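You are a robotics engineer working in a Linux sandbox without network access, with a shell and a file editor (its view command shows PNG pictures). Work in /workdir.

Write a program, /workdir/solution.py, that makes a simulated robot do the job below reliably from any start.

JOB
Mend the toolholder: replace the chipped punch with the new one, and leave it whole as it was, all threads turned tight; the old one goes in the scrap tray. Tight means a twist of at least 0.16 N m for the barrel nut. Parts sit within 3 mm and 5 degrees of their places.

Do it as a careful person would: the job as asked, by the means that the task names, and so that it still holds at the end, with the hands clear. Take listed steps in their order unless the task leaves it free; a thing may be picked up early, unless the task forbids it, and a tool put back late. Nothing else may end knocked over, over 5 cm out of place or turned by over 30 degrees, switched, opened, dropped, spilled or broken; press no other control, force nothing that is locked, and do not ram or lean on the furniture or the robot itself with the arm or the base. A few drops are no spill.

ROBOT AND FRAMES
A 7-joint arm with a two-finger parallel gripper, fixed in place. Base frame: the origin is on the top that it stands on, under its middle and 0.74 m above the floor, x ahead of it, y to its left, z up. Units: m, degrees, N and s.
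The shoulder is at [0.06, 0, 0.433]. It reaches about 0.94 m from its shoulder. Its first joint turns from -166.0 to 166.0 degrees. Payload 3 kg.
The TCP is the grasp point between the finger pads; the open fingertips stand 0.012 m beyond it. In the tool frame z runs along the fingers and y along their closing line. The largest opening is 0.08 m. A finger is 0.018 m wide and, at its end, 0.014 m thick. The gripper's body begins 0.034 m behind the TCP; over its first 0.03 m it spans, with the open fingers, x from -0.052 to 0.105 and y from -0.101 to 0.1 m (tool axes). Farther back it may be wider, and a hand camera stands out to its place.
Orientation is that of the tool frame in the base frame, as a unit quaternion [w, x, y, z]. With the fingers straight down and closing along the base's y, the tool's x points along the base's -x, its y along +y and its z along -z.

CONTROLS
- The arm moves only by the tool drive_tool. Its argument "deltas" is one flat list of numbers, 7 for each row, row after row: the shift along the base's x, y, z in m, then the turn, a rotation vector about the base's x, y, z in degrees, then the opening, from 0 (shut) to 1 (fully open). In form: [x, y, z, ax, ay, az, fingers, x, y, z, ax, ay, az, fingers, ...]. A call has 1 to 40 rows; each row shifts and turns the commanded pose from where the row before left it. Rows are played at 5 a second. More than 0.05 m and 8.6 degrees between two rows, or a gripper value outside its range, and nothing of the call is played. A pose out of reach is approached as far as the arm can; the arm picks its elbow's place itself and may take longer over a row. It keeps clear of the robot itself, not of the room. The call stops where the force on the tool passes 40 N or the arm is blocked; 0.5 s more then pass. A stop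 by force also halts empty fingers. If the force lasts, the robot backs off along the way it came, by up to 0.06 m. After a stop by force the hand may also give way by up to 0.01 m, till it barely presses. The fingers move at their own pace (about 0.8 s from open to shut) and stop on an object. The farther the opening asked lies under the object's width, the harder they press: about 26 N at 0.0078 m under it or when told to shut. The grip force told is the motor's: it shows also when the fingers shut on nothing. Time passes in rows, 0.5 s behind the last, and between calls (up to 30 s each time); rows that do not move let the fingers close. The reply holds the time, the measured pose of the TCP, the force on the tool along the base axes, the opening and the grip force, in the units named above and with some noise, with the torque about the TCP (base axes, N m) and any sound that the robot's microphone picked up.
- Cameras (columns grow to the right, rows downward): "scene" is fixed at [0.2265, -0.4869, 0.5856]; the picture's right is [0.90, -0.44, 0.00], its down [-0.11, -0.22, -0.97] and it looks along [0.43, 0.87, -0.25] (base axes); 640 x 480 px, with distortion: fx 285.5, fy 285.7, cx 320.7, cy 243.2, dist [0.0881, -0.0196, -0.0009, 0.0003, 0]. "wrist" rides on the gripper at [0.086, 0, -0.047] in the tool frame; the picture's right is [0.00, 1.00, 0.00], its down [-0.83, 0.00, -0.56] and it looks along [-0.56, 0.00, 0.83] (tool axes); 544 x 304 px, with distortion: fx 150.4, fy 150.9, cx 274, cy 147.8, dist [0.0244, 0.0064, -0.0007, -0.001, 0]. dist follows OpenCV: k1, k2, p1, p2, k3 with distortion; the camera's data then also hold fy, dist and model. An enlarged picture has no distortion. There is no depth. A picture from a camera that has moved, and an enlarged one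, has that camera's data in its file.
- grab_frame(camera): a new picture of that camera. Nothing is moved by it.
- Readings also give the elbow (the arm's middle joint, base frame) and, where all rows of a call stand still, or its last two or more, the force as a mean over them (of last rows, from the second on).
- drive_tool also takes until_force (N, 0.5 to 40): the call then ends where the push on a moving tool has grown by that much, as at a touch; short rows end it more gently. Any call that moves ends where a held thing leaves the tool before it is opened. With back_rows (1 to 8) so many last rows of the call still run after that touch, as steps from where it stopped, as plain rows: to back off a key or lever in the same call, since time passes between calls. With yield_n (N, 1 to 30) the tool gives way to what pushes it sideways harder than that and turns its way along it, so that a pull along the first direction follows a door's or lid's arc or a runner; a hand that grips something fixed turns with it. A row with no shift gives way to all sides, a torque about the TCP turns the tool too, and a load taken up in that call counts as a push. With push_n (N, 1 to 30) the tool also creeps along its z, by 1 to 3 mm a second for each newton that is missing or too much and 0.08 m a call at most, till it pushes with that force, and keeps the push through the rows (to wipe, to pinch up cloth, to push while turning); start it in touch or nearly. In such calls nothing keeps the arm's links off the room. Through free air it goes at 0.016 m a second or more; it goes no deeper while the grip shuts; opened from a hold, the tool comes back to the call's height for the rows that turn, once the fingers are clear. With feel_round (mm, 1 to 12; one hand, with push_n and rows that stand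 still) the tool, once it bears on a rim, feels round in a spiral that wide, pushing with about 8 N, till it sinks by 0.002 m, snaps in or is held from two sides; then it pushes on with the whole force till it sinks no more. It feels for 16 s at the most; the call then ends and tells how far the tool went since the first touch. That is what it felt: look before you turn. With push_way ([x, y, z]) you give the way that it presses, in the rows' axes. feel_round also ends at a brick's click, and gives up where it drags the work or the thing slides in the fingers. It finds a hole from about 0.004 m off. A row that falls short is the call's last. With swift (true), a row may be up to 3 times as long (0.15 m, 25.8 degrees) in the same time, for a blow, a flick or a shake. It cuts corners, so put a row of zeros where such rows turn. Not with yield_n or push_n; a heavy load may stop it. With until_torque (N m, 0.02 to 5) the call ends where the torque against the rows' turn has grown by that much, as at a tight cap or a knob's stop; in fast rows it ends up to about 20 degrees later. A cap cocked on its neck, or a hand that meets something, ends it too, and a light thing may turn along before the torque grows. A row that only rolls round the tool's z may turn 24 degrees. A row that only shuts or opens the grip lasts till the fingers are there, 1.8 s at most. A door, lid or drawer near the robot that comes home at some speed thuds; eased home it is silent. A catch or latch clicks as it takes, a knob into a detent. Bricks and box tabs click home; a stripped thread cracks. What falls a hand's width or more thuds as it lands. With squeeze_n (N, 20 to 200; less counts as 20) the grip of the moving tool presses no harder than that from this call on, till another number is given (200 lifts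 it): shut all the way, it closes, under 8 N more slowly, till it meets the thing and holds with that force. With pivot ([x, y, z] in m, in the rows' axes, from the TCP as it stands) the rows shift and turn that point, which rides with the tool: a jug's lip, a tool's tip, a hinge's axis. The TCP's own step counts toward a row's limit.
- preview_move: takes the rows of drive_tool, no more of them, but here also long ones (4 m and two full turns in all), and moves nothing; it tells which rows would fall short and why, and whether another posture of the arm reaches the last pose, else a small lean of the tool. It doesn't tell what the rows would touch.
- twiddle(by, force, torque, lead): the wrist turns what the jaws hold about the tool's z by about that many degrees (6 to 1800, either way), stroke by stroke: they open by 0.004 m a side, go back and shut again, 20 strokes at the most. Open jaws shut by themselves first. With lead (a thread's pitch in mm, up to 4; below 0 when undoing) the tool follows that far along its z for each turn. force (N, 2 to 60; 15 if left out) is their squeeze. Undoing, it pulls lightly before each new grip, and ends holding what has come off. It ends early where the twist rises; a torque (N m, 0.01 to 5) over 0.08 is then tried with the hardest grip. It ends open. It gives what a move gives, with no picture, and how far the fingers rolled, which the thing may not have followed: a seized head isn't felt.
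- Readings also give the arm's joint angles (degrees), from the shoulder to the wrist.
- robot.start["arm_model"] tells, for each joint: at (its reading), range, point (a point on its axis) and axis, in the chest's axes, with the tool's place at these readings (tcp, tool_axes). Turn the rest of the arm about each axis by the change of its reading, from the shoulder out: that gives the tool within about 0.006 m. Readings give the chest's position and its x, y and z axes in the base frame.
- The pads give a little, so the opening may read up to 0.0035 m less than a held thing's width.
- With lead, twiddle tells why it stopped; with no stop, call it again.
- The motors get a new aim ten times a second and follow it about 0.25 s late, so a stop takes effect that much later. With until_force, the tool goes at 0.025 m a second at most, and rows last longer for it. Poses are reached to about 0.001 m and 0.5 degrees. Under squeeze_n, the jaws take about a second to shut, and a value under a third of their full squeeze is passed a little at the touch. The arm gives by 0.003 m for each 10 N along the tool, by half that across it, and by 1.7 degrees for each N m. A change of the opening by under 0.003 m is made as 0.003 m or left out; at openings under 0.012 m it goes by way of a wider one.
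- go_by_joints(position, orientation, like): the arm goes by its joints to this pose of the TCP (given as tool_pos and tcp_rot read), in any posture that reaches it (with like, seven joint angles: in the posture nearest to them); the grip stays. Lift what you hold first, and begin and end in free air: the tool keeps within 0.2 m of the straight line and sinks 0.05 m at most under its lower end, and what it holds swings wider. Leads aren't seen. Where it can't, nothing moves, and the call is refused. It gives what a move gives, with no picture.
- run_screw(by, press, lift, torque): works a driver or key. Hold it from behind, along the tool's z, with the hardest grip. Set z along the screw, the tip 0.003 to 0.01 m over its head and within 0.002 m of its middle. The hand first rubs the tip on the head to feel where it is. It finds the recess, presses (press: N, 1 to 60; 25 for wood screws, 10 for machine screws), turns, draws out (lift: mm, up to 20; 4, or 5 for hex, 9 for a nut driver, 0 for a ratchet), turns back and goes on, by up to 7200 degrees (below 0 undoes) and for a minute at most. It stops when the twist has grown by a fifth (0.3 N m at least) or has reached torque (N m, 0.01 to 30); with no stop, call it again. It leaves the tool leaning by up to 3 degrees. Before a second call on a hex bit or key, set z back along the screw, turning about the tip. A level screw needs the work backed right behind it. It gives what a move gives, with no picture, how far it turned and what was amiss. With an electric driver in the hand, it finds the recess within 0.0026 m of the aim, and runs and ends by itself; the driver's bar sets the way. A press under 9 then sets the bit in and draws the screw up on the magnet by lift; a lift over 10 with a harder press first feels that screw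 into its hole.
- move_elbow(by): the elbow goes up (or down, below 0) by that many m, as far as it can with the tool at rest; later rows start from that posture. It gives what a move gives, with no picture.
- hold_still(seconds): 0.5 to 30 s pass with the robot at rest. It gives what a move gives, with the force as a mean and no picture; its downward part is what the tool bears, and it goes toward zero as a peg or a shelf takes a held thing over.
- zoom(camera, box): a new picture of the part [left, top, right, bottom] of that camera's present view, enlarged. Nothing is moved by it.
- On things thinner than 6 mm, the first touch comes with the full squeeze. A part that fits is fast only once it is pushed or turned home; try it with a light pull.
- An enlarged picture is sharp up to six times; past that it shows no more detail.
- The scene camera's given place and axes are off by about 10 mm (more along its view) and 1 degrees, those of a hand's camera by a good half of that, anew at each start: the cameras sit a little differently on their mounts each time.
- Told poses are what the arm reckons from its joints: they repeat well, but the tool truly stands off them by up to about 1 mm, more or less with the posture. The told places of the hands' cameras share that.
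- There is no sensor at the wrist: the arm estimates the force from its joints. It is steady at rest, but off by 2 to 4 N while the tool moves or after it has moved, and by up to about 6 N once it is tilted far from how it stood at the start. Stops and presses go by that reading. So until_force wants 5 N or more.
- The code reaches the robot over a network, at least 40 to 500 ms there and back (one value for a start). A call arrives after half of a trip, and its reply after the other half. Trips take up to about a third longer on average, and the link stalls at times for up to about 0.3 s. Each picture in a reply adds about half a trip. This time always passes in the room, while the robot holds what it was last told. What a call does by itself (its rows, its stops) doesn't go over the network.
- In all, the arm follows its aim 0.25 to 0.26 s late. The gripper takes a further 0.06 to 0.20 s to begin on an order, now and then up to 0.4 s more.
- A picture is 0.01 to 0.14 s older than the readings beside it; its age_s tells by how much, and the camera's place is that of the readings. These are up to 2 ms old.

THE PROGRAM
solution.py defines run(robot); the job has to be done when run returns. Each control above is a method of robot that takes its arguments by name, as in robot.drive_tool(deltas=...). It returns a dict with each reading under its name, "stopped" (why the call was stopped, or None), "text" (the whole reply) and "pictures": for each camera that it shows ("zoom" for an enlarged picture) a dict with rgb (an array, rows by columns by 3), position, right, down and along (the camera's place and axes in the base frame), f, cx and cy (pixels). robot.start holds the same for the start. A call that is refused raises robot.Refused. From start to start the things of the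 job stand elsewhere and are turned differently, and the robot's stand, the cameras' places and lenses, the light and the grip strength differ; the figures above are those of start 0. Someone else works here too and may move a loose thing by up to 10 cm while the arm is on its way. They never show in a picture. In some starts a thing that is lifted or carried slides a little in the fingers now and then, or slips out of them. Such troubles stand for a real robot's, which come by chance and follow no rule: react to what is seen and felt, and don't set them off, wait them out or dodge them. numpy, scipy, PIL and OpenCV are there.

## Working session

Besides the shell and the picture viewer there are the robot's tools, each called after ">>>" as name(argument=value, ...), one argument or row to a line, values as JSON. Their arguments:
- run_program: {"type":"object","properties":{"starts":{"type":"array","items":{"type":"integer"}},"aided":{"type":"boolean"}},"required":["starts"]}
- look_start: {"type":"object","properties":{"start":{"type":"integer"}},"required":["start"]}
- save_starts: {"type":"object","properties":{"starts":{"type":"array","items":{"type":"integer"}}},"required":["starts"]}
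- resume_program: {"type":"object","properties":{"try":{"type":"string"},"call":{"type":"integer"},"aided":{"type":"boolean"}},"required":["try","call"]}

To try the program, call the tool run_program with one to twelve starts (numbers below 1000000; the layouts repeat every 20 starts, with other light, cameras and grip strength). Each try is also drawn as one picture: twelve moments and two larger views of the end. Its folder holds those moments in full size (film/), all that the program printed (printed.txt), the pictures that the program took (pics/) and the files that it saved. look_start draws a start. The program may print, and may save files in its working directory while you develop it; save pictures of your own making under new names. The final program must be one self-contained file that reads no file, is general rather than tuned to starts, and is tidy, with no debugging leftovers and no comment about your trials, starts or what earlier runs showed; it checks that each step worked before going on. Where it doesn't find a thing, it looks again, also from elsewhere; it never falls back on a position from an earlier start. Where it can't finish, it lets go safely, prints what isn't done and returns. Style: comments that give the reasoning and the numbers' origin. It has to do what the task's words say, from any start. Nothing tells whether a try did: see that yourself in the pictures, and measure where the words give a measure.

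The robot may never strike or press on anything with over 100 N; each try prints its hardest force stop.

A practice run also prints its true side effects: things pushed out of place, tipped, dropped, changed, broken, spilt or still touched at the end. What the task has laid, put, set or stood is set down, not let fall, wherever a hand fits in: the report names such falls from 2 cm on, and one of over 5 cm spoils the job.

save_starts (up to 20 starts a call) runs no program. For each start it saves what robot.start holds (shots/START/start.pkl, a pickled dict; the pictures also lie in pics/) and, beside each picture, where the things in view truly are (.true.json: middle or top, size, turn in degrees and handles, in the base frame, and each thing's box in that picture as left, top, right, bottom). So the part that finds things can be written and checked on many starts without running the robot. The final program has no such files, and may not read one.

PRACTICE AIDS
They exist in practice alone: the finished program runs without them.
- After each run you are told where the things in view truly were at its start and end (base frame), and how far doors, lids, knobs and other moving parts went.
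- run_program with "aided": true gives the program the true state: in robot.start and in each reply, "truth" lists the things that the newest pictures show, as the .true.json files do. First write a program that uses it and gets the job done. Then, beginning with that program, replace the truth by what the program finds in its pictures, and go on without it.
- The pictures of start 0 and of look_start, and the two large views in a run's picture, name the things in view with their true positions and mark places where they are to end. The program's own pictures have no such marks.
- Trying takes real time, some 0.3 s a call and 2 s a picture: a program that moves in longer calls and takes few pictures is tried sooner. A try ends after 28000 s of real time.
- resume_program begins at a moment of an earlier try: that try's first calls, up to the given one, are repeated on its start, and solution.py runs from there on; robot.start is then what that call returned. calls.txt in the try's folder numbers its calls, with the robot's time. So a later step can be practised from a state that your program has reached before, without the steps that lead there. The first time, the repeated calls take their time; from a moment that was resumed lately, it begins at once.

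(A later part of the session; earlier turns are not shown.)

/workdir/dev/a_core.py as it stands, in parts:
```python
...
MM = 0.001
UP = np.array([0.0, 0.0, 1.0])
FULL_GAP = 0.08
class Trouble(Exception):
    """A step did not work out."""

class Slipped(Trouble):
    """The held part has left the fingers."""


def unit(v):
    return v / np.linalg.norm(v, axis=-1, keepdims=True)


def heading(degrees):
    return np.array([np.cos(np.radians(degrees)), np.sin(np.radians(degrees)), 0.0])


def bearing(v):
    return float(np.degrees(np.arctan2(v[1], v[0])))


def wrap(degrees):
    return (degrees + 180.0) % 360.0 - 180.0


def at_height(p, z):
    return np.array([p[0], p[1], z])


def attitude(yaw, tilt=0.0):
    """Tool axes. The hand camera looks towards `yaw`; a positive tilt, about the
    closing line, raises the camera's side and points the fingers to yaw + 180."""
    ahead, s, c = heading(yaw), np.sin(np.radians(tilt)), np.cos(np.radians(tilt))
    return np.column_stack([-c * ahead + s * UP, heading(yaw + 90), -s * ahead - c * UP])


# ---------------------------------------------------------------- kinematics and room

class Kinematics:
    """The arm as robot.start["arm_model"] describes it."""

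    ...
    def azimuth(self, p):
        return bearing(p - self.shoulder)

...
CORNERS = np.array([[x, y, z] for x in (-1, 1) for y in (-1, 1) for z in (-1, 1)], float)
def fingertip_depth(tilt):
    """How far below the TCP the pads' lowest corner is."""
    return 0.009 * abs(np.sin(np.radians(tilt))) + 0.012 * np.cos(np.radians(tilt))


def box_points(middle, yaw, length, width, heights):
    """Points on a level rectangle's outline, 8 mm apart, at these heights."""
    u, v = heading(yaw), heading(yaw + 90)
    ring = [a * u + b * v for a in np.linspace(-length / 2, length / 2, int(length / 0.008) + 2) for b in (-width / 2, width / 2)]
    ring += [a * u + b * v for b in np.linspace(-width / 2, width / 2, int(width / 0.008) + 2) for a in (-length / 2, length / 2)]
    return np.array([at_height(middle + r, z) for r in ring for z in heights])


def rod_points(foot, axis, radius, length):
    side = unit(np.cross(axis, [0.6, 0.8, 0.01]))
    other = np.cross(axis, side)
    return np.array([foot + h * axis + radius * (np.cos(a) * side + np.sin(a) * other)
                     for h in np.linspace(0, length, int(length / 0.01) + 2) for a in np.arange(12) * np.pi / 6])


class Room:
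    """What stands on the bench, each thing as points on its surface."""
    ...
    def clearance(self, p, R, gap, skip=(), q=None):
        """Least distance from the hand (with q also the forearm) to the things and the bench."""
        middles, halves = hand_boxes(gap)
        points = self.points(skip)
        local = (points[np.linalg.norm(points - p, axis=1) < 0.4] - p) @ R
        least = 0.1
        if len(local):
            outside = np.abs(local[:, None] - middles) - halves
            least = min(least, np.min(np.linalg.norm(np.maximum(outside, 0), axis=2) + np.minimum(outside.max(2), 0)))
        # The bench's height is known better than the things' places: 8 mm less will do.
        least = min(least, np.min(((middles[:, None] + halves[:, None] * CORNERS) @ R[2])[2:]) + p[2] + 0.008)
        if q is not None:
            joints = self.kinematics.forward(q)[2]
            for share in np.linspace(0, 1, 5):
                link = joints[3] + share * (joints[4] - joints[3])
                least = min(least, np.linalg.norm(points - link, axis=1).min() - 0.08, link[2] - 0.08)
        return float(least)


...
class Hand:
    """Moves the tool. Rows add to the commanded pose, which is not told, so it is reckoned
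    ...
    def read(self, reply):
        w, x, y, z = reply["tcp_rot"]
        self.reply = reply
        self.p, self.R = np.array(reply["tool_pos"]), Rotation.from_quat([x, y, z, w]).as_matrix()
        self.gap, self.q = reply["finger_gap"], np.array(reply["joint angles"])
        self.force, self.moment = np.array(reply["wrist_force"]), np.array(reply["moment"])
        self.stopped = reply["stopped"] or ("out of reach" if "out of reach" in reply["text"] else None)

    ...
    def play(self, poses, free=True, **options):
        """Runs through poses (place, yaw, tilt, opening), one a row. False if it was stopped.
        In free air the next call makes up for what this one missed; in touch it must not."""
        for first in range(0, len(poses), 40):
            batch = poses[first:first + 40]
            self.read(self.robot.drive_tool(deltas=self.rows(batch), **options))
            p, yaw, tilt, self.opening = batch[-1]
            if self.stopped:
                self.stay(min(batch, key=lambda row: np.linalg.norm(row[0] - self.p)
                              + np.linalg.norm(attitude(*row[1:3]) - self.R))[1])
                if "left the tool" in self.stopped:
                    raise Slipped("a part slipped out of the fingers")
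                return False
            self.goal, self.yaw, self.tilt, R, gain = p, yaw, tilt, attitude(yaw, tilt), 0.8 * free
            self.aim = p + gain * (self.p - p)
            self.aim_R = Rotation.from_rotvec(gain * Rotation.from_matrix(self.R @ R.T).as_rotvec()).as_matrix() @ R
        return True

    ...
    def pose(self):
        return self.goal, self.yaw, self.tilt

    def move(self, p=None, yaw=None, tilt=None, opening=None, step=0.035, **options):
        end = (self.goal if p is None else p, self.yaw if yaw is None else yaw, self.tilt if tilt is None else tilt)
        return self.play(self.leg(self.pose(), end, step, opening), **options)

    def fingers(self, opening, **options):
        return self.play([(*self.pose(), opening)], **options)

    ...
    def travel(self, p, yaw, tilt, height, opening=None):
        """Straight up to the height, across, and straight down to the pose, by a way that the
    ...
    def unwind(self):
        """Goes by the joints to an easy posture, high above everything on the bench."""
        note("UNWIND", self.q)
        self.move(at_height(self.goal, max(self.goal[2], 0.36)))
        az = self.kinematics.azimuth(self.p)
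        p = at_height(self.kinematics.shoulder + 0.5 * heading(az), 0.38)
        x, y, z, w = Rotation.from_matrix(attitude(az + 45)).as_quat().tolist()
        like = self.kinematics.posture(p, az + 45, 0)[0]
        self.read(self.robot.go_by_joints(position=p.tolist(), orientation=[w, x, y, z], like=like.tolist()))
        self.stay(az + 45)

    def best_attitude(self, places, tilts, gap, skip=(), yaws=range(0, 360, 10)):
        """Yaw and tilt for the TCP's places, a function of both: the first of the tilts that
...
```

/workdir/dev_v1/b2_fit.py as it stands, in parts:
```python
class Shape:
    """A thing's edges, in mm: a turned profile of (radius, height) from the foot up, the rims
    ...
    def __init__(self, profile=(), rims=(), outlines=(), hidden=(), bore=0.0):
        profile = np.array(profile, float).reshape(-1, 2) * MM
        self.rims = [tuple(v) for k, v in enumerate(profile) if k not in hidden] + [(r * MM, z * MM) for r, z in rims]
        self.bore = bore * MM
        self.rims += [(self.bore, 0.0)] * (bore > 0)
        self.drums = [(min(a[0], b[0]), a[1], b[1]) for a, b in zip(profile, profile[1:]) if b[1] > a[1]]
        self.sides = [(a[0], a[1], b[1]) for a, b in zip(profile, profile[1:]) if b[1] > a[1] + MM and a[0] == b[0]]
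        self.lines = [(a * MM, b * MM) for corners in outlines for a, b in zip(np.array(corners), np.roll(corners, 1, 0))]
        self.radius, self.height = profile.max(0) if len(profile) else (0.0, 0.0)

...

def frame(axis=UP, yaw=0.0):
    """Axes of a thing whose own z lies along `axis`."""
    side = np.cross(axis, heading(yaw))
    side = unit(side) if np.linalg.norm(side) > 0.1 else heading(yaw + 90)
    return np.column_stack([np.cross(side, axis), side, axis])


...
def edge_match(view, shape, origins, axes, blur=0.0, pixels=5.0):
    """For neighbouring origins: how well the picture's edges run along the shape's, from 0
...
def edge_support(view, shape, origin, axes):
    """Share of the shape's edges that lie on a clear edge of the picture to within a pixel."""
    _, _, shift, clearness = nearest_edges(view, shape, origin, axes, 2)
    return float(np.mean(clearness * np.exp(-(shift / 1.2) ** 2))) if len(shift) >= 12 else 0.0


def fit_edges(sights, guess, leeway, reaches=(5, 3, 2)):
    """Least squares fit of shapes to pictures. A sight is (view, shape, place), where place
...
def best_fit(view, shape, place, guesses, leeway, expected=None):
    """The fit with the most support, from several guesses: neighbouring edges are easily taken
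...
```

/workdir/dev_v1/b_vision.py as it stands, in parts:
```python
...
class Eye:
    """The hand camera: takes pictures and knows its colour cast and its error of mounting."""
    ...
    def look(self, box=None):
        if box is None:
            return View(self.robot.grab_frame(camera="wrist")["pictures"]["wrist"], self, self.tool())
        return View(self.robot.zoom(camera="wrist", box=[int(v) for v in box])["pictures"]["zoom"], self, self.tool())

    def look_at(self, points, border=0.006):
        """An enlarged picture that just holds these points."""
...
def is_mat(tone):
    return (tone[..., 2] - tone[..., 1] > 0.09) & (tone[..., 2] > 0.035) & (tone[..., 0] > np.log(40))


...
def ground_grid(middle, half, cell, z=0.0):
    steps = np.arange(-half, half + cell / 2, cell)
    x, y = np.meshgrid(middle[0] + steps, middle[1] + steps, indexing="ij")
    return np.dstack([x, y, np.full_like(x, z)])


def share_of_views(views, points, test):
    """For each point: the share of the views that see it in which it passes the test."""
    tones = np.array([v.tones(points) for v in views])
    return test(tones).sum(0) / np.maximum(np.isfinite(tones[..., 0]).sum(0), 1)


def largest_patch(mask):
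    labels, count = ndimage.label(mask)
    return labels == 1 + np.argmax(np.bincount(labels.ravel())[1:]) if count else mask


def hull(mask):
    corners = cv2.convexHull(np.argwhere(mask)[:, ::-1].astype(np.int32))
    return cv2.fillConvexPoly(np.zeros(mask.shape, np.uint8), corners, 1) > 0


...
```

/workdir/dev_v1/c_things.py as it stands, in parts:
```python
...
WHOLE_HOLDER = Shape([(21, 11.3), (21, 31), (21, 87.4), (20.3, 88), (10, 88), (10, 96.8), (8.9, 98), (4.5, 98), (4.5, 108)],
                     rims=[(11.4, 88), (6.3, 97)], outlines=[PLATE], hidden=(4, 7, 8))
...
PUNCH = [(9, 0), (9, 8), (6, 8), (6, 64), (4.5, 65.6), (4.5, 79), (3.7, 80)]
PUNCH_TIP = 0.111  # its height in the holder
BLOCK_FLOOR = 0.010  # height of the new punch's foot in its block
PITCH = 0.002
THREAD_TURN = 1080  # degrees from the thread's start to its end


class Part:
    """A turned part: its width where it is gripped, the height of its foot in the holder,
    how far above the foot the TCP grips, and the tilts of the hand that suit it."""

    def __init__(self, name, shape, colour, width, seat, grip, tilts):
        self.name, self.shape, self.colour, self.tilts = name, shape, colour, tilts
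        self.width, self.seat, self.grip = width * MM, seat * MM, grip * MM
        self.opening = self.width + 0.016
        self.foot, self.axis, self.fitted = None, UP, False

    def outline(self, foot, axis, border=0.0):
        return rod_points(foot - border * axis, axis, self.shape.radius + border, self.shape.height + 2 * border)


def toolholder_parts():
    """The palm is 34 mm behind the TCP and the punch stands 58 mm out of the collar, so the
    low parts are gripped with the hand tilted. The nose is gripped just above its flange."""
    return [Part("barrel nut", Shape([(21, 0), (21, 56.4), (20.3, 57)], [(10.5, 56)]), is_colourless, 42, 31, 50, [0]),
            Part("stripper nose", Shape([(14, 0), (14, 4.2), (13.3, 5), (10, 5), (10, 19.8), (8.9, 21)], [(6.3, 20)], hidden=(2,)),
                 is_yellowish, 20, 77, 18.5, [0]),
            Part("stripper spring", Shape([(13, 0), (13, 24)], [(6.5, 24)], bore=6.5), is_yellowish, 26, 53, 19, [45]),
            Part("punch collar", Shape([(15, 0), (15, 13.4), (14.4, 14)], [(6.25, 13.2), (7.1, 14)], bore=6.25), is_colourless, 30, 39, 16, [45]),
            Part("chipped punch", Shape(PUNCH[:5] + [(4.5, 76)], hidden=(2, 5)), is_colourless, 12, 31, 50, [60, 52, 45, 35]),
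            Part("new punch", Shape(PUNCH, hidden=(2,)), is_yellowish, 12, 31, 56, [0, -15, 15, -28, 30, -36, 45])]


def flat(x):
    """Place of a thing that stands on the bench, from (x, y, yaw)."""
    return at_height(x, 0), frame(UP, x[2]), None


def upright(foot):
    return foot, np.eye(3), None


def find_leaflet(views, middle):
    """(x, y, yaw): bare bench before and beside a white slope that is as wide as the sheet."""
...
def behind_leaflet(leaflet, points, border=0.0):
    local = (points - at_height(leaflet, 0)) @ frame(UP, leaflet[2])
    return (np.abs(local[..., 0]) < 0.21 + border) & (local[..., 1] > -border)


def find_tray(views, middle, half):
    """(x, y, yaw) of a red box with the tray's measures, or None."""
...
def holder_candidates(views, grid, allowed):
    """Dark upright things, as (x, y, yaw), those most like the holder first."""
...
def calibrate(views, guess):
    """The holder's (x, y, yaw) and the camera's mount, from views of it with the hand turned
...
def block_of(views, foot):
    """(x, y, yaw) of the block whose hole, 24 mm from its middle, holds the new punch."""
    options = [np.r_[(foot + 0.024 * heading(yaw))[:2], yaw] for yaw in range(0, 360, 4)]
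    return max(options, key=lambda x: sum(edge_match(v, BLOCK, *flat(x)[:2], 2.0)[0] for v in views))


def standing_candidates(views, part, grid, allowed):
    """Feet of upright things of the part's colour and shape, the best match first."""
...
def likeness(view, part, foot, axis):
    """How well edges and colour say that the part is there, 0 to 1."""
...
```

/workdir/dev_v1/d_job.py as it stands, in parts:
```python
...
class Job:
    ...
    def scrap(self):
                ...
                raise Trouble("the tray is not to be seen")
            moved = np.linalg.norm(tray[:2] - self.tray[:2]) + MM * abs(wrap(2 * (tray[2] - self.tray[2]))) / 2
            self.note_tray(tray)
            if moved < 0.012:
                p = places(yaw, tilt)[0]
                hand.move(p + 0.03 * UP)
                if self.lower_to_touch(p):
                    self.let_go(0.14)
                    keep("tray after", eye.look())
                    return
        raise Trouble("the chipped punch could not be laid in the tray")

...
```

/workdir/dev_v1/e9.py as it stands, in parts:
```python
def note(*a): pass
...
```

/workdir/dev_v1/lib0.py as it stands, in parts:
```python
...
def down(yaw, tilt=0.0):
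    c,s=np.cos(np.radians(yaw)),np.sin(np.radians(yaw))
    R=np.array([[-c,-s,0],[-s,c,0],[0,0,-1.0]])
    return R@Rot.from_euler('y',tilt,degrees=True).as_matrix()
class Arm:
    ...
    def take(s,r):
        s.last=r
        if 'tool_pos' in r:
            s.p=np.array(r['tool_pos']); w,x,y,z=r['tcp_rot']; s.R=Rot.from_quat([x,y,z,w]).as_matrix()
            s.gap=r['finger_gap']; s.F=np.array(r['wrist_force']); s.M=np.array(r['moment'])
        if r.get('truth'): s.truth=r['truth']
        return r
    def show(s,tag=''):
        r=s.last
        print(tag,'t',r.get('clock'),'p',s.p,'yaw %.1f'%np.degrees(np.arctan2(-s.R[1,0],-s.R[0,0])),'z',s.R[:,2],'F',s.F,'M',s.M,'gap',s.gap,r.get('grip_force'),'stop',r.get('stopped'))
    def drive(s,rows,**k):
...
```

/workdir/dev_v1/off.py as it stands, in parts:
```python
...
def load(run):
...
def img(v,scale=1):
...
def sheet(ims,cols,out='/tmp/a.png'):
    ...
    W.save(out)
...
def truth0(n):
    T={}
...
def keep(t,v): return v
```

View /workdir/start0/pics/000_scene.png

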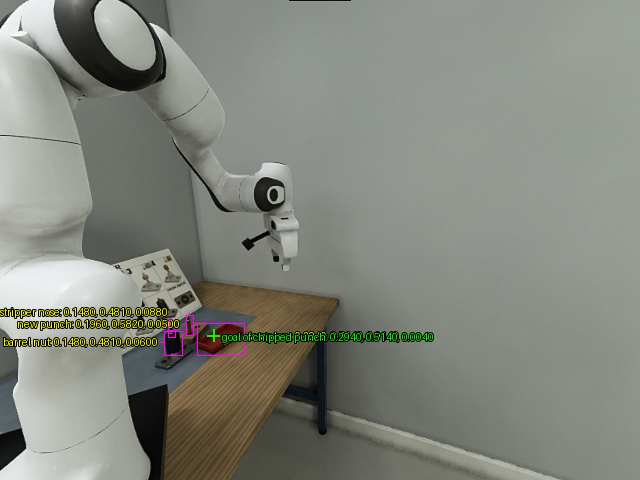

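```bash
cd /workdir && ls runs | tr '\n' ' '; echo; cat dev/off.py dev/offjob.py; cat /tmp/v3.py; ls runs/020_start15; cat runs/020_start15/log.txt | tail -30
```

```text
002_start1 003_start1 003_start19 004_start19 005_start19 006_start0 007_start2 008_start0 008_start1 008_start10 008_start12 008_start13 008_start14 008_start2 008_start5 008_start7 008_start9 009_start2 010_start2 011_start2 012_start2 013_start2 014_start2 015_start2 016_start10 016_start5 017_start5 018_start5 019_start0 019_start1 019_start10 019_start11 019_start2 019_start3 019_start4 019_start5 019_start6 019_start7 019_start8 019_start9 020_start12 020_start13 020_start14 020_start15 020_start16 020_start17 020_start18 020_start19 020_start24 020_start26 020_start28 020_start29 021_start14 022_start19 023_start14 024_start19 
import pickle, glob, sys, time
from PIL import Image, ImageDraw
exec(open('/workdir/dev/a_core.py').read()); exec(open('/workdir/dev/b_vision.py').read()); exec(open('/workdir/dev/b2_fit.py').read()); exec(open('/workdir/dev/c_things.py').read())
np.set_printoptions(precision=4, suppress=True, linewidth=200)
class FakeEye:
    def __init__(s,cast): s.cast=cast; s.mount=np.zeros(6); s.doubt=0.008
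def mkview(d,eye):
    pic=dict(position=d['told_p'],right=d['told_R'][:,0],down=d['told_R'][:,1],along=d['told_R'][:,2],f=d['focal'][0],fy=d['focal'][1],cx=d['centre'][0],cy=d['centre'][1],dist=d['dist'],rgb=d['rgb'])
    if not hasattr(eye,'seat_p'): eye.seat_p=(d['told_p']-d['tool_p'])@d['tool_R']; eye.seat_R=d['tool_R'].T@d['told_R']
    v=View(pic,eye,(d['tool_p'],d['tool_R'],d['gap'])); v.tag=d.get('tag'); v.truth=d.get('truth'); v.saved_mount=d.get('mount'); return v
def load(run):
    S=pickle.load(open(f'/workdir/runs/{run}/shots.pkl','rb')); eye=FakeEye(S[0]['cast'])
    return eye,[mkview(d,eye) for d in S]
def img(v,scale=1):
    im=Image.fromarray(v.rgb.clip(0,255).astype(np.uint8)); im=im.resize((int(im.width*scale),int(im.height*scale)),Image.BICUBIC)
    ImageDraw.Draw(im).text((3,3),str(v.tag),fill=(255,255,0)); return im
def dots(im,uv,scale=1,col=(0,255,0),r=0):
    d=ImageDraw.Draw(im)
    for u,w in (np.reshape(uv,(-1,2))+0.5)*scale-0.5: d.ellipse([u-r,w-r,u+r,w+r],fill=col) if r else d.point((round(u),round(w)),fill=col)
def sheet(ims,cols,out='/tmp/a.png'):
    w=max(i.width for i in ims); h=max(i.height for i in ims); W=Image.new('RGB',(w*cols,h*(-(-len(ims)//cols))))
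    for k,i in enumerate(ims): W.paste(i,(k%cols*w,k//cols*h))
    W.save(out)
def overlay(v,shape,origin,axes=None,scale=2,im=None,col=(0,255,0),px=4,screen=None):
    axes=np.eye(3) if axes is None else axes
    im=im or img(v,scale); l,n=visible_edges(v,shape,origin,axes,px); dots(im,v.project(origin+l@axes.T),scale,col,0.6 if scale>1.5 else 0); return im
def plate(l,w,c): 
    a,b=l/2,w/2; return [(a,b-c),(a-c,b),(c-a,b),(-a,b-c),(-a,c-b),(c-a,-b),(a-c,-b),(a,c-b)]
import json
def load_survey(n):
    d=pickle.load(open(f'/workdir/runs/008_start{n}/survey.pkl','rb')); eye=FakeEye(d['cast'])
    return eye,{k:[mkview(x,eye) for x in d[k]] for k in ('pan','close','zoom')}
def truth0(n):
    T={}
    for f in glob.glob(f'/workdir/shots/{n%20}/pics/*.true.json'):
        for t in json.load(open(f))['things']: T[t['name']]=t
    return T
def note(*a): print(*a)
def keep(t,v): return v
exec(open('/workdir/dev/off.py').read()); exec(open('/workdir/dev/d_job.py').read())
class FR:
    def __init__(s,n): s.start=pickle.load(open(f'/workdir/shots/{n%20}/start.pkl','rb'))
def offjob(run,n):
    eye,V=load(run); job=Job(FR(n)); job.wide=[v for v in V if v.tag=='wide']; job.near=[v for v in V if v.tag=='near']
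    cal=[v for v in V if v.tag=='cal'][-4:]
    T=truth0(n); g=np.r_[T['barrel nut']['centre'][:2],T['barrel nut']['yaw']]
    holder,eye.mount=calibrate(cal,g); eye.doubt=0.002
    job.holder=at_height(holder,0); job.facing=job.hand.kinematics.azimuth(job.holder)+45
    job.room.things["plate"] = box_points(job.holder, holder[2], 0.104, 0.058, [0.01, 0.02])
    job.room.things["boss"] = rod_points(job.holder, UP, 0.021, 0.039)
    for p in job.parts[:5]: job.note_fitted(p)
    job.map_bench(job.holder); job.new_punch_found()
    return job,eye,V
def plot(job,extra={},out='/tmp/a.png',S=900):
    im=Image.new('RGB',(S*3//4,S*3//4),'white'); d=ImageDraw.Draw(im); c=job.holder
    def px(p): p=np.atleast_2d(p); return np.column_stack([im.width/2+(p[:,0]-c[0])*S,im.height/2-(p[:,1]-c[1])*S])
    for u,v in px(job.grid[job.mat]): d.point((u,v),fill=(150,190,255))
    cols=['red','green','blue','orange','purple','brown','black','magenta','teal','gray','olive','navy','maroon','lime']
    for i,(k,v) in enumerate({**job.room.things,**extra}.items()):
        for u,w in px(v): d.ellipse([u-1,w-1,u+1,w+1],fill=cols[i%14])
        d.text((3,3+11*i),k,fill=cols[i%14])
    im.save(out); return im
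exec(open('/workdir/dev/off.py').read())
import sys
eye,V=load(sys.argv[1]); want=sys.argv[3:]
print([v.tag for v in V])
sheet([img(v) for v in V if v.tag in want or not want],int(sys.argv[2]))
calls.txt
film
film.png
log.txt
pics
printed.txt
shots.pkl
solution.py
 97 201.6 held punch collar foot [-12.0394   0.1119  11.8355] change [-0.1066  0.0049  0.0885  0.0508] like 0.74 0.6803 gap 0.0292
100 207.2 touch punch collar [ 0.0696  0.1285 -0.4823] stopped in row 8: the force on the tool changed by [-0.3  2.1 -0.3]
          truth punch collar [0.204, 0.517, 0.007] tilt 0 yaw 55.0
103 209.7 sight punch collar [ 0.2037  0.5168 -0.0004] moved [-0.499  -0.0495 -0.3956] like 0.78
107 218.9 gripped chipped punch 0.011 43.1 [0.2102 0.0445 0.4   ]
108 220.6 lifted chipped punch True None 0.011 [-2.4  3.1 -3.6]
          truth chipped punch [0.184, 0.587, 0.1] tilt 1 yaw 46.0
109 220.6 held chipped punch foot [-43.717    0.4603  24.8875] change [-0.2622  0.2965 -0.644   0.0795] like 0.58 0.5419 gap 0.011
          truth chipped punch [0.369, 0.658, 0.088] tilt 66 yaw 132.0
111 227.2 held chipped punch foot [-43.5973   0.2263  24.9792] change [ 0.1197 -0.234   0.0916 -0.0155] like 0.55 0.6197 gap 0.011
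112 227.2 tray [ 0.3665  0.6582 67.7592]
115 234.3 touch chipped punch [ 0.5342  1.4255 -0.2698] stopped in row 9: the force on the tool changed by [-1.2  1.4  0.3]
          truth new punch [0.272, 0.758, 0.05] tilt 0 yaw 39.0
120 241.0 sight new punch [0.2721 0.7585 0.0098] moved [-3.0547 -0.3318 -0.1778] like 0.77
123 246.6 gripped new punch 0.0113 42.9 [ 0.2648 -0.0237  0.1   ]
124 248.3 lifted new punch True None 0.0113 [0.  0.8 0. ]
          truth new punch [0.271, 0.758, 0.08] tilt 0 yaw 39.0
125 248.3 held new punch foot [-0.415   0.0015 56.0676] change [-0.4978 -0.148  -0.0327 -0.1546] like 0.69 0.659 gap 0.0113
          truth new punch [0.182, 0.586, 0.089] tilt 0 yaw 39.0
127 253.7 held new punch foot [-0.5678  0.0476 56.1983] change [-0.1528  0.0461  0.1307 -0.1384] like 0.71 0.6463 gap 0.0113
130 259.5 touch new punch [ 0.3347  0.5306 -0.4947] stopped in row 7: the force on the tool changed by [0.6 1.4 2.3]
          truth new punch [0.184, 0.587, 0.071] tilt 0 yaw 39.0
134 263.8 fitted new punch [-0.0195  0.328  -0.2499] like 0.75
          truth punch collar [0.204, 0.517, 0.007] tilt 0 yaw 55.0
136 271.9 sight punch collar [ 0.2037  0.5169 -0.0004] moved [-0.0172  0.0935 -0.3973] like 0.75
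139 276.5 gripped punch collar 0.0293 43.3 [ 0.0264 -0.3995  0.    ]
140 278.2 lifted punch collar True None 0.0293 [-0.1  1.8 -2.1]
          truth punch collar [0.203, 0.517, 0.037] tilt 0 yaw 55.0
141 278.2 held punch collar foot [-11.3105   0.0868  11.7175] change [-0.2593 -0.1715  0.1431  0.0537] like 0.74 0.6851 gap 0.0293
      STOP {'t': 280.7, 'n': 142} stopped in row 5: the held thing left the tool; the commanded pose is now the measured one 0.0 [0.2046, 0.5161, 0.135]
```

```bash
cd /workdir && grep -h "fitted" runs/020_start*/log.txt | awk '{print $4,$5,$NF}' | sort | awk '{k=$1" "$2; a[k]=a[k]" "$3} END{for(k in a) print k":"a[k]}'
cat > /tmp/abs.py <<'E'
exec(open('/workdir/dev/off.py').read())
import os
P={p.name:p for p in toolholder_parts()}
order=['new punch','punch collar','stripper spring','stripper nose','barrel nut']
ims=[]
for run in sorted(glob.glob('/workdir/runs/020_start*')):
    run=os.path.basename(run); eye,V=load(run)
    cal=[v for v in V if v.tag=='cal'][-4:]; T=truth0(int(run.split('start')[1])); g=np.r_[T['barrel nut']['centre'][:2],T['barrel nut']['yaw']]
    holder,eye.mount=calibrate(cal,g); eye.doubt=0.002; H=at_height(holder,0)
    out=[]
    for v in V:
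        if v.tag=='tray after': ims.append(img(v))
        if v.tag.endswith('fitted'):
            k=order.index(v.tag[:-7])
            if k<4:
                part=P[order[k+1]]; seat=H+part.seat*UP
                foot=best_fit(v,part.shape,upright,[seat+z*MM*UP for z in (0,-2,2,4,6)],[MM/2,MM/2,MM],seat)
                out.append('%s %.2f/%.2f d%.1f'%(part.name.split()[1],likeness(v,part,foot,UP),edge_support(v,part.shape,foot,np.eye(3)),1000*np.linalg.norm(foot-seat)))
    print(run,out)
sheet(ims[:6],3)
E
python3 /tmp/abs.py
```

```text
stripper nose: 0.70 0.73 0.73 0.75 0.77
punch collar: 0.51 0.52 0.54 0.55 0.55 0.56 0.57 0.59
barrel nut: 0.64 0.67 0.72 0.74 0.76
stripper spring: 0.63 0.64 0.66 0.67 0.68 0.70 0.71
new punch: 0.72 0.72 0.73 0.73 0.73 0.74 0.74 0.75 0.76 0.76 0.77
020_start12 ['collar 0.10/0.25 d0.6', 'spring 0.02/0.13 d0.9', 'nose 0.10/0.16 d0.2', 'nut 0.06/0.12 d0.1']
020_start13 ['collar 0.14/0.29 d0.8', 'spring -0.00/0.06 d0.0', 'nose 0.07/0.13 d0.3', 'nut 0.05/0.10 d0.5']
020_start14 ['collar 0.10/0.23 d0.6', 'spring 0.00/0.04 d0.2', 'nose 0.09/0.13 d0.3']
020_start15 ['collar 0.14/0.25 d0.8']
020_start16 ['collar 0.07/0.24 d0.4', 'spring 0.00/0.07 d0.2', 'nose 0.10/0.13 d0.5']
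020_start17 ['collar 0.11/0.26 d0.7', 'spring 0.00/0.06 d0.5', 'nose 0.11/0.12 d1.0', 'nut 0.05/0.09 d0.3']
020_start18 ['collar 0.18/0.25 d1.1', 'spring 0.02/0.15 d1.1', 'nose 0.12/0.14 d0.5', 'nut 0.04/0.09 d0.4']
020_start19 ['collar 0.10/0.26 d0.8']
020_start24 ['collar 0.13/0.30 d0.2', 'spring -0.00/0.09 d0.8', 'nose 0.03/0.14 d0.5', 'nut 0.09/0.10 d0.5']
020_start26 ['collar 0.12/0.28 d0.5']
020_start28 []
020_start29 ['collar 0.11/0.27 d0.8', 'spring 0.02/0.12 d2.5']
```

View /tmp/a.png

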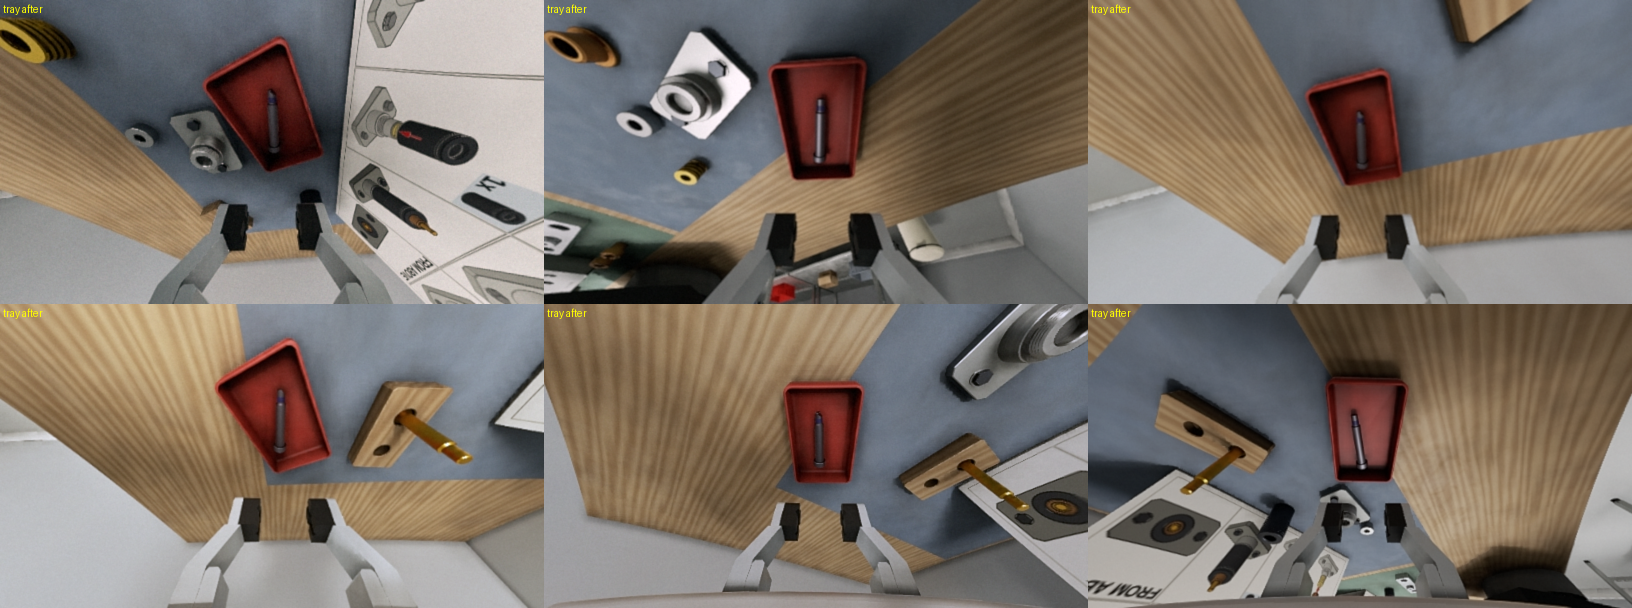

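```bash
cd /workdir && python3 - <<'E'
import re
def sub(path, a, b, n=1):
    s=open(path).read(); assert s.count(a)>=1,(path,a); s=s.replace(a,b) if n==0 else s.replace(a,b,n); open(path,'w').write(s)

sub('dev/a_core.py','''        # The bench's height is known better than the things' places: 8 mm less will do.
        least = min(least, np.min(((middles[:, None] + halves[:, None] * CORNERS) @ R[2])[2:]) + p[2] + 0.008)
''','''        # The bench's height is known better than the things' places: its room counts threefold.
        least = min(least, 3 * (np.min(((middles[:, None] + halves[:, None] * CORNERS) @ R[2])[2:]) + p[2]))
''')
sub('dev/a_core.py','''class Slipped(Trouble):
    """The held part has left the fingers."""


''','')
sub('dev/a_core.py','raise Slipped("a part slipped out of the fingers")','raise Trouble("a part slipped out of the fingers")')
sub('dev/b2_fit.py','''        profile = np.array(profile, float).reshape(-1, 2) * MM
''','''        self.profile = profile = np.array(profile, float).reshape(-1, 2) * MM
''')
sub('dev/b2_fit.py','''def frame(axis=UP, yaw=0.0):
    """Axes of a thing whose own z lies along `axis`."""
    side = np.cross(axis, heading(yaw))
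    side = unit(side) if np.linalg.norm(side) > 0.1 else heading(yaw + 90)
''','''def frame(axis, yaw=None):
    """Axes of a thing whose own z lies along `axis` and whose own x points about to `yaw`."""
    side = unit(np.cross(axis, heading(bearing(axis) + 90 if yaw is None else yaw)))
''')
s=open('dev/c_things.py').read()
a=s.index('class Part:'); b=s.index('def flat(x):')
s=s[:a]+'''class Part:
    """A turned part: the widths at which it can be gripped, the height of its foot in the holder,
    how far above the foot the TCP grips (all in mm), and the tilts of the hand that suit it."""

    def __init__(self, name, shape, colour, widths, seat, grip, tilts):
        self.name, self.shape, self.colour, self.tilts = name, shape, colour, tilts
        self.widths, self.seat, self.grip = np.array(widths) * MM, seat * MM, grip * MM
        self.width, self.opening = self.widths[0], self.widths[0] + 0.016
        self.foot, self.axis = None, UP

    def outline(self, foot, axis):
        return np.vstack([rod_points(foot + z0 * axis, axis, r, z1 - z0) for r, z0, z1 in self.shape.sides])

    def lowest(self, axis):
        """Height of the part's lowest point above its foot when its axis points this way."""
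        return float(np.min(self.shape.profile @ [-np.hypot(*axis[:2]), axis[2]]))


def toolholder_parts():
    """The palm is 34 mm behind the TCP and the punch stands 58 mm out of the collar, so the
    low parts are gripped with the hand tilted. The nose is gripped just above its flange."""
    nose = [(14, 0), (14, 4.2), (13.3, 5), (10, 5), (10, 19.8), (8.9, 21)]
    return [Part("barrel nut", Shape([(21, 0), (21, 56.4), (20.3, 57)], [(10.5, 56)]), is_colourless, [42], 31, 50, [0]),
            Part("stripper nose", Shape(nose, [(6.3, 20)], hidden=(2,)), is_yellowish, [20, 28], 77, 18.5, [0]),
            Part("stripper spring", Shape([(13, 0), (13, 24)], [(6.5, 24)], bore=6.5), is_yellowish, [26], 53, 19, [45]),
            Part("punch collar", Shape([(15, 0), (15, 13.4), (14.4, 14)], [(6.25, 13.2), (7.1, 14)], bore=6.25),
                 is_colourless, [30], 39, 16, [45]),
            Part("chipped punch", Shape(PUNCH[:5] + [(4.5, 76)], hidden=(2, 5)), is_colourless, [12], 31, 50, [60, 52, 45, 35]),
            Part("new punch", Shape(PUNCH, hidden=(2,)), is_yellowish, [12], 31, 56, [0, -15, 15, -28, 30, -36, 45])]


'''+s[b:]
s+='''

def fit_pose(views, part, foot, axis, reaches):
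    """The foot and axis near these that fit the views best, and the likeness there."""
    half, yaw = part.shape.height / 2, bearing(axis) + 90

    def place(x):
        return x[:3] - half * unit(x[3:]), frame(unit(x[3:]), yaw), None

    x = fit_edges([(v, part.shape, place) for v in views], np.r_[foot + half * axis, axis], [0.004] * 3 + [0.15] * 3, reaches)
    foot, axis = place(x)[0], unit(x[3:])
    return foot, axis, float(np.mean([likeness(v, part, foot, axis) for v in views]))


def fallen_candidates(views, part, grid, allowed):
    """Feet and axes at which the part may have come to rest, any way up and on anything up to
    the holder's height; the best match first."""
    axes = [np.cos(np.radians(rise)) * heading(turn) + np.sin(np.radians(rise)) * UP
            for rise, step in ((90, 360), (-90, 360), (0, 10), (22, 15), (-22, 15), (50, 30)) for turn in range(0, 360, step)]
    cells = grid[:, :, None] + np.arange(0.006, 0.075, 0.005)[:, None] * UP
    colour = share_of_views(views, cells, lambda tone: part.colour(tone) & ~is_mat(tone))
    cells = cells[ndimage.binary_dilation(colour > 0.6) & allowed[..., None]]
    # Within a tile of 40 mm the part looks alike from the camera, wherever its middle is.
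    tiles = np.unique(np.floor(cells[:, :2] / 0.04), axis=0, return_inverse=True)[1].ravel()
    half, found = part.shape.height / 2, []
    for axis in axes:
        feet = cells - half * axis
        resting = np.abs(feet[:, 2] + part.lowest(axis) - 0.015) < 0.018
        for tile in np.unique(tiles[resting]):
            spots = feet[resting & (tiles == tile)]
            match = np.mean([edge_match(v, part.shape, spots, frame(axis), 1.5, 3.0) for v in views], 0)
            found.append((match.max(), spots[match.argmax()], axis))
    fits = [fit_pose(views, part, foot, axis, (4, 3, 2)) for _, foot, axis in sorted(found, key=lambda f: -f[0])[:24]]
    distinct = []
    for foot, axis, like in sorted(fits, key=lambda fit: -fit[2]):
        if like > 0.15 and all(np.linalg.norm(foot - other) > 0.008 or axis @ way < 0.9 for other, way in distinct):
            distinct.append((foot, axis))
            note("fallen", part.name, foot, axis, like)
    return distinct
'''
open('dev/c_things.py','w').write(s)
E
cat > dev/d_job.py <<'E'


# ---------------------------------------------------------------- the job

SURE = 0.38  # likeness: a part in its place gives 0.5 and more, a wrong place about 0.2
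CARRY = PUNCH_TIP + 0.014  # whatever is carried stays above this
TILTS = (-22, 48)  # how far the hand can tilt close above the bench
TIGHT = 0.16
PATIENCE = 14  # mishaps that are put right before the job is given up


class Job:
    def __init__(self, robot):
        self.hand = Hand(robot)
        self.eye = Eye(robot, self.hand)
        self.room = self.hand.room
        self.parts = toolholder_parts()
        self.nut, self.nose, self.spring, self.collar, self.old, self.new = self.parts
        self.rings = self.parts[:4]
        self.holder, self.parking, self.work_poses = None, {}, []
        self.held = None  # the part in the fingers,
        self.held_foot, self.lean = None, 0.0  # its foot in tool axes, the tilt that holds it upright
        self.scrapped, self.twist = False, None

    # ------------------------------------------------------------ finding the work

    def survey(self):
        """Finds mat, leaflet, tray, holder and new punch from above the leaflet's height."""
        hand, eye = self.hand, self.eye
        hand.move(at_height(hand.p, 0.42), opening=FULL_GAP)
        az, around = hand.kinematics.azimuth(hand.p), []
        for turn in (-55, 45, 145):
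            hand.move(yaw=az + turn)
            around.append(keep("pan", eye.look()))
        grid = ground_grid(hand.p, 0.7, 0.005)
        mat = largest_patch(ndimage.binary_opening(share_of_views(around, grid, is_mat) > 0.5, iterations=3))
        if not mat.any():
            raise Trouble("no work mat in sight")
        focus, tray = grid[mat].mean(0), find_tray(around, grid[mat].mean(0), 0.5)
        focus = focus if tray is None else (focus + at_height(tray, 0)) / 2
        az, self.wide, self.near = hand.kinematics.azimuth(focus), [], []
        for turns, back in (((70, 15, -40), 0.1), ((-10, 45, 110), 0.03), ((95, 55, 0), 0.18)):
            for turn in turns:
                hand.travel(at_height(focus, 0.35) - back * heading(az + turn), az + turn, 0, 0.35)
                self.wide.append(keep("wide", eye.look()))
                self.near.append(keep("near", eye.look_at(ground_grid(focus, 0.13, 0.13).reshape(-1, 3))))
            if (self.holder is not None or self.holder_found(focus)) and self.map_bench(self.holder) and self.new_punch_found():
                return
        raise Trouble("holder, tray or new punch not found")

    def map_bench(self, middle):
        """Leaflet, tray and mat as the survey's views show them. False if one is missing."""
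        leaflet, tray = find_leaflet(self.wide, middle), find_tray(self.wide, middle, 0.4)
        if leaflet is None or tray is None:
            return False
        self.leaflet = leaflet
        sheet = np.array([(x, 0.134 * up, 0.265 * up) for x in np.linspace(-0.21, 0.21, 29) for up in np.linspace(0, 1, 21)])
        self.room.things["leaflet"] = at_height(leaflet, 0) + sheet @ frame(UP, leaflet[2]).T
        self.mark_tray(tray)
        self.grid = ground_grid(middle, 0.55, 0.005)
        self.mat = largest_patch(ndimage.binary_opening(share_of_views(self.wide, self.grid, is_mat) > 0.5, iterations=2))
        self.off_mat = ndimage.distance_transform_edt(~self.mat) * 0.005
        # Whatever is beside the mat and is not bare bench counts as 0.1 m high.
        strange = ndimage.binary_opening(share_of_views(self.wide, self.grid, is_bare) < 0.3, iterations=2)
        strange &= ~behind_leaflet(leaflet, self.grid, 0.03) & (np.linalg.norm(self.grid - at_height(tray, 0), axis=2) > 0.11)
        strange &= ~ndimage.binary_dilation(hull(self.mat))
        rim = (strange & ~ndimage.binary_erosion(strange) & (self.off_mat < 0.2))
        self.room.things["beyond"] = np.vstack([self.grid[rim][::3] + z * UP for z in (0.02, 0.06, 0.1)])
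        return True

    def holder_found(self, focus):
        """Finds the holder, looks at it closely and calibrates the camera on it."""
        hand, eye = self.hand, self.eye
        if not self.map_bench(focus):
            return False
        allowed = (self.off_mat < 0.06) & ~behind_leaflet(self.leaflet, self.grid, 0.03)
        for guess in holder_candidates(self.near, self.grid, allowed)[:2]:
            place, views = at_height(guess, 0), []
            self.facing = hand.kinematics.azimuth(place) + 45
            for turn, height in ((0, 0.20), (-75, 0.14), (0, 0.14), (75, 0.14)):
                hand.travel(place + height * UP, self.facing + turn, 0, height)
                views.append(keep("cal", eye.look_at(rod_points(place, UP, 0.04, 0.1))))
            holder, eye.mount = calibrate(views, guess)
            matches = [edge_match(v, WHOLE_HOLDER, *flat(holder)[:2], 0.7)[0] for v in views]
            note("holder", holder, eye.mount, matches)
            if min(matches) > 0.3:
                eye.doubt, self.holder = 0.002, at_height(holder, 0)
                self.room.things["plate"] = box_points(self.holder, holder[2], 0.104, 0.058, [0.01, 0.02])
                self.room.things["boss"] = rod_points(self.holder, UP, 0.021, 0.039)
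                for part in self.parts[:5]:
                    self.mark(part, self.holder + part.seat * UP)
                return True
            eye.mount = np.zeros(6)
        return False

    def new_punch_found(self):
        grid = ground_grid(self.holder, 0.35, 0.003, BLOCK_FLOOR)
        allowed = ~behind_leaflet(self.leaflet, grid, 0.02) & (np.linalg.norm(grid - self.holder, axis=2) > 0.05)
        for foot in standing_candidates(self.wide + self.near, self.new, grid, allowed)[:1]:
            self.mark(self.new, foot)
            self.mark_block(self.wide + self.near)
            return True
        return False

    def mark_tray(self, tray):
        self.tray = tray
        self.room.things["tray"] = box_points(tray, tray[2], 0.14, 0.085, [0.014, 0.028])
        note("tray", tray)

    def mark_block(self, views):
        block = block_of(views, self.new.foot)
        self.room.things["block"] = box_points(block, block[2], 0.11, 0.056, [0.011, 0.022])
        note("block", block)

    def mark(self, part, foot, axis=UP):
        part.foot, part.axis = foot, axis
        self.room.things[part.name] = part.outline(foot, axis)

    def in_holder(self, part):
        return part is not self.held and np.hypot(*(part.foot - self.holder)[:2]) < 0.012 and part.foot[2] > 0.025

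    def seated(self, part):
        return np.array_equal(part.foot, self.holder + part.seat * UP) and part.axis is UP

    def in_tray(self, part):
        ends = part.foot + np.outer([0, part.shape.height], part.axis) - at_height(self.tray, 0)
        return bool(np.all(np.abs(ends @ frame(UP, self.tray[2])) < [0.07, 0.0425, 0.028]))

    def stack(self):
        """Names of what stands on the holder's axis: the fingers are meant to be near these."""
        return ["boss"] + [part.name for part in self.parts if self.in_holder(part)]

    def choose_parking(self, part):
        """A spot on the bare mat, near the holder but clear of the hand's work there."""
        hand = self.hand
        spots = self.grid[::2, ::2][ndimage.binary_erosion(self.mat, iterations=int(4 + part.shape.height / 0.016))[::2, ::2]]
        cost = np.linalg.norm(spots - self.holder, axis=1)
        for thing in (self.tray, self.new.foot):
            cost += 2 * np.maximum(0.2 - np.linalg.norm(spots - at_height(thing, 0), axis=1), 0)
        for spot in spots[np.argsort(cost)]:
            alone = Room(hand.kinematics)
            alone.things[part.name] = part.outline(spot, UP)
            if (all(np.linalg.norm(spot - other) > 0.065 for other in self.parking.values())
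                    and np.linalg.norm(self.room.points([part.name]) - spot, axis=1).min() > 0.04
                    and min(alone.clearance(p, R, FULL_GAP / 2) for p, R in self.work_poses) > 0.0135):
                p = spot + part.grip * UP
                best = hand.best_attitude(lambda *_: [p], part.tilts, part.opening, [part.name], range(0, 360, 20))
                if best is not None and best[0] > 0.0135:
                    self.parking[part] = spot
                    self.work_poses.append((p, attitude(*best[1:])))
                    note("parking", part.name, spot, best)
                    return
        raise Trouble("no room on the mat for the " + part.name)

    def plan_parking(self):
        """The last part off is the first on again, so each only has to keep out of the hand's
        way for those that come off after it."""
        for part in (self.old, self.collar, self.spring, self.nose, self.nut):
            p = part.foot + part.grip * UP
            self.work_poses.append((p, attitude(*self.plan(part, lambda *_: [p], [part.tilts], self.stack()))))
            if part is not self.old:
                self.choose_parking(part)

    # ------------------------------------------------------------ looking for parts

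    def sight(self, part):
        """Looks closely where a loose part is thought to be, and measures its place."""
        axes = frame(part.axis)
        view = keep(part.name + " at", self.eye.look_at(part.outline(part.foot, part.axis), 0.008))
        spots = ground_grid(part.foot, 0.008, 0.5 * MM, part.foot[2]).reshape(-1, 3)
        guess = spots[np.argmax(edge_match(view, part.shape, spots, axes, 2.0))]
        foot = fit_edges([(view, part.shape, lambda x: (x, axes, None))], guess, [2 * MM, 2 * MM, 0.5 * MM])
        like = likeness(view, part, foot, part.axis)
        note("sight", part.name, foot, "moved", (foot - part.foot) * 1000, "like %.2f" % like)
        if like < SURE:
            raise Trouble("the %s is not where it was" % part.name)
        self.mark(part, at_height(foot, part.foot[2]), part.axis)

    def seen_in_holder(self, part):
        """Looks from the side whether the part is on the holder's axis, and how high."""
        seat, p = self.holder + part.seat * UP, at_height(self.holder, PUNCH_TIP + 0.025)
        self.carry(p, *self.plan(part, lambda *_: [p], [[0]]), part.opening)
        view = keep(part.name + " fitted", self.eye.look_at(part.outline(seat, UP)))
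        guesses = [seat + z * MM * UP for z in (0, -2, 2, 4, 6, 9, 13, 17)]
        foot = best_fit(view, part.shape, upright, guesses, [MM / 2, MM / 2, MM], seat)
        like = likeness(view, part, foot, UP)
        note("fitted", part.name, (foot - seat) * 1000, "like %.2f" % like)
        if like > SURE:
            self.mark(part, seat if np.linalg.norm(foot - seat) < 2.5 * MM else foot)
        return like > SURE

    def overview(self, middle, half):
        """Pictures of a square of the bench from three sides."""
        hand, views = self.hand, []
        az = hand.kinematics.azimuth(middle)
        for turn in (110, 45, -20):
            p = at_height(middle, 0.16 + half) - 0.04 * heading(az + turn)
            # This high up, the hand points down with ease only to 0.62 m from the shoulder.
            p -= max(np.hypot(*(p - hand.kinematics.shoulder)[:2]) - 0.62, 0) * heading(az)
            hand.travel(p, az + turn, 0, p[2], None if self.held else FULL_GAP)
            views.append(keep("overview", self.eye.look_at(ground_grid(middle, half, half).reshape(-1, 3))))
        return views

    def examine(self, part, foot, axis):
        """Measures a likely place of the part from two sides. False if it is not there."""
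        hand, views = self.hand, []
        p = at_height(foot + part.shape.height / 2 * axis, PUNCH_TIP + 0.03)
        az = int(hand.kinematics.azimuth(p))
        for yaws in (range(az - 50, az + 20, 10), range(az + 80, az + 150, 10)):
            best = hand.best_attitude(lambda *_: [p], [0, -20], FULL_GAP, yaws=yaws)
            if best is not None:
                self.carry(p, *best[1:], FULL_GAP)
                views.append(keep(part.name + " examine", self.eye.look_at(part.outline(foot, axis), 0.01)))
        if not views:
            return False
        # Spring and collar are alike at both ends; the others may be taken the wrong way round.
        flipped = (foot + part.shape.height * axis, -axis)
        guesses = [max((foot, axis), flipped, key=lambda pose: pose[1][2])] if part.shape.bore else [(foot, axis), flipped]
        foot, axis, like = max((fit_pose(views, part, *guess, reaches) for guess in guesses
                                for reaches in ((16, 10, 6, 4, 3, 2), (8, 5, 3, 2))), key=lambda fit: fit[2])
        note("examined", part.name, foot, axis, like)
        if like > SURE and axis[2] > 0.985 and abs(foot[2]) < 2.5 * MM:
            self.mark(part, at_height(foot, 0))
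        elif like > SURE:
            self.mark(part, foot, axis)
        return like > SURE

    def search(self, part):
        """Finds a part that fell or was moved: in the holder, near its last place, or anywhere."""
        self.room.things.pop(part.name, None)
        if np.hypot(*(part.foot - self.holder)[:2]) < 0.05 and self.seen_in_holder(part):
            return
        for middle, half in ((part.foot, 0.11), (part.foot, 0.2), (self.holder, 0.28)):
            views = self.overview(middle, half)
            grid = ground_grid(middle, 1.2 * half, 0.003)
            allowed = ~behind_leaflet(self.leaflet, grid, -0.03) & (np.linalg.norm(grid - self.holder, axis=2) > 0.015)
            for other in self.parts:
                if other is not part and not self.in_holder(other):
                    allowed &= np.linalg.norm(grid - at_height(other.foot + other.shape.height / 2 * other.axis, 0), axis=2) > 0.012
            for foot, axis in fallen_candidates(views, part, grid, allowed)[:3]:
                if self.examine(part, foot, axis):
                    if part is self.new and part.axis[2] > 0.98 and abs(part.foot[2] - BLOCK_FLOOR) < 3 * MM:
                        self.mark(part, at_height(part.foot, BLOCK_FLOOR))
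                        self.mark_block(views)
                    return
        raise Trouble("the %s is not to be seen" % part.name)

    # ------------------------------------------------------------ taking up

    def plan(self, part, places, choices, skip=(), yaws=range(0, 360, 10)):
        """Yaw and tilt of the hand for these places of the TCP, from the first list of tilts that fits."""
        for tilts in choices:
            best = self.hand.best_attitude(places, tilts, part.opening, skip, yaws)
            if best is not None:
                note("plan", part.name, best)
                return best[1:]
        raise Trouble("no room for the hand at the " + part.name)

    def held_axis(self, lean=None):
        """The held part's axis in tool axes."""
        return attitude(0, self.lean if lean is None else lean)[2]

    def carry(self, p, yaw, tilt, opening=None):
        """Travels so high that fingertips and held part pass over the punch's tip."""
        below = 0.016
        if self.held:
            points, tilts = self.held.outline(self.held_foot, self.held_axis()), (0, tilt, self.hand.tilt)
            below = max(below, *(-(points @ attitude(0, t)[2]).min() for t in np.linspace(min(tilts), max(tilts), 7)))
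        self.hand.travel(p, yaw, tilt, CARRY + below, opening)

    def grip_pose(self, part):
        """Yaw and tilt for gripping, and the TCP's place as a function of the part's foot."""
        axis, upside_down = part.axis, part.axis[2] < -0.7
        along = part.shape.height - part.grip if upside_down else part.grip

        def places(yaw, tilt):
            # A fallen part is taken with the tilt that lets the hand turn it most towards upright.
            if axis[2] < 0.95 and abs(lean_of(axis, yaw, tilt)) > abs(lean_of(axis, yaw, 0)) + 1:
                return []
            p = part.foot + along * axis
            return [at_height(p, max(p[2], part.foot[2] + part.lowest(axis) + fingertip_depth(tilt) + 1.5 * MM))]

        skip = self.stack() if self.in_holder(part) else [part.name]
        skewed = [bearing(axis) + end + skew for end in (0, 180) for skew in (0, -10, 10, -20, 20)]
        if axis[2] < 0.95:
            choices = [[TILTS[1], TILTS[0]], [35, -12], [20, 0]]
            yaw, tilt = self.plan(part, places, choices, skip, range(0, 360, 10) if axis[2] < -0.95 else skewed)
        else:
            yaw, tilt = self.plan(part, places, [part.tilts] + [[20, 0, -15]] * (not self.in_holder(part)), skip)
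        return yaw, tilt, along, lambda: places(yaw, tilt)[0]

    def grip(self, part):
        """Goes down round the part and shuts the fingers on it."""
        hand = self.hand
        yaw, tilt, along, place = self.grip_pose(part)
        top = max(part.outline(part.foot, part.axis)[:, 2].max(), PUNCH_TIP * self.in_holder(part))
        self.carry(at_height(place(), top + 0.032), yaw, tilt, part.opening)
        if not self.in_holder(part):
            self.sight(part)
        hand.move(at_height(place(), top + 0.018))
        if not hand.move(place(), step=0.005, until_force=10):
            raise Trouble("the fingers do not get round the " + part.name)
        hand.fingers(0.0, free=False)
        note("gripped", part.name, hand.gap, hand.reply["grip_force"], (hand.p - place()) * 1000)
        if np.min(np.abs(hand.gap + MM - part.widths)) > 3 * MM:
            raise Trouble("the %s is not between the fingers" % part.name)
        # The pads square the part to their closing line.
        self.held, self.lean = part, lean_of(part.axis, yaw, tilt)
        self.held_foot = (part.foot + along * part.axis - hand.p) @ hand.R - along * self.held_axis()
        self.room.things.pop(part.name, None)

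    def fetch(self, part):
        """Grips a part and draws it straight up, off the holder or off its place."""
        hand, on_holder = self.hand, self.in_holder(part)
        self.grip(part)
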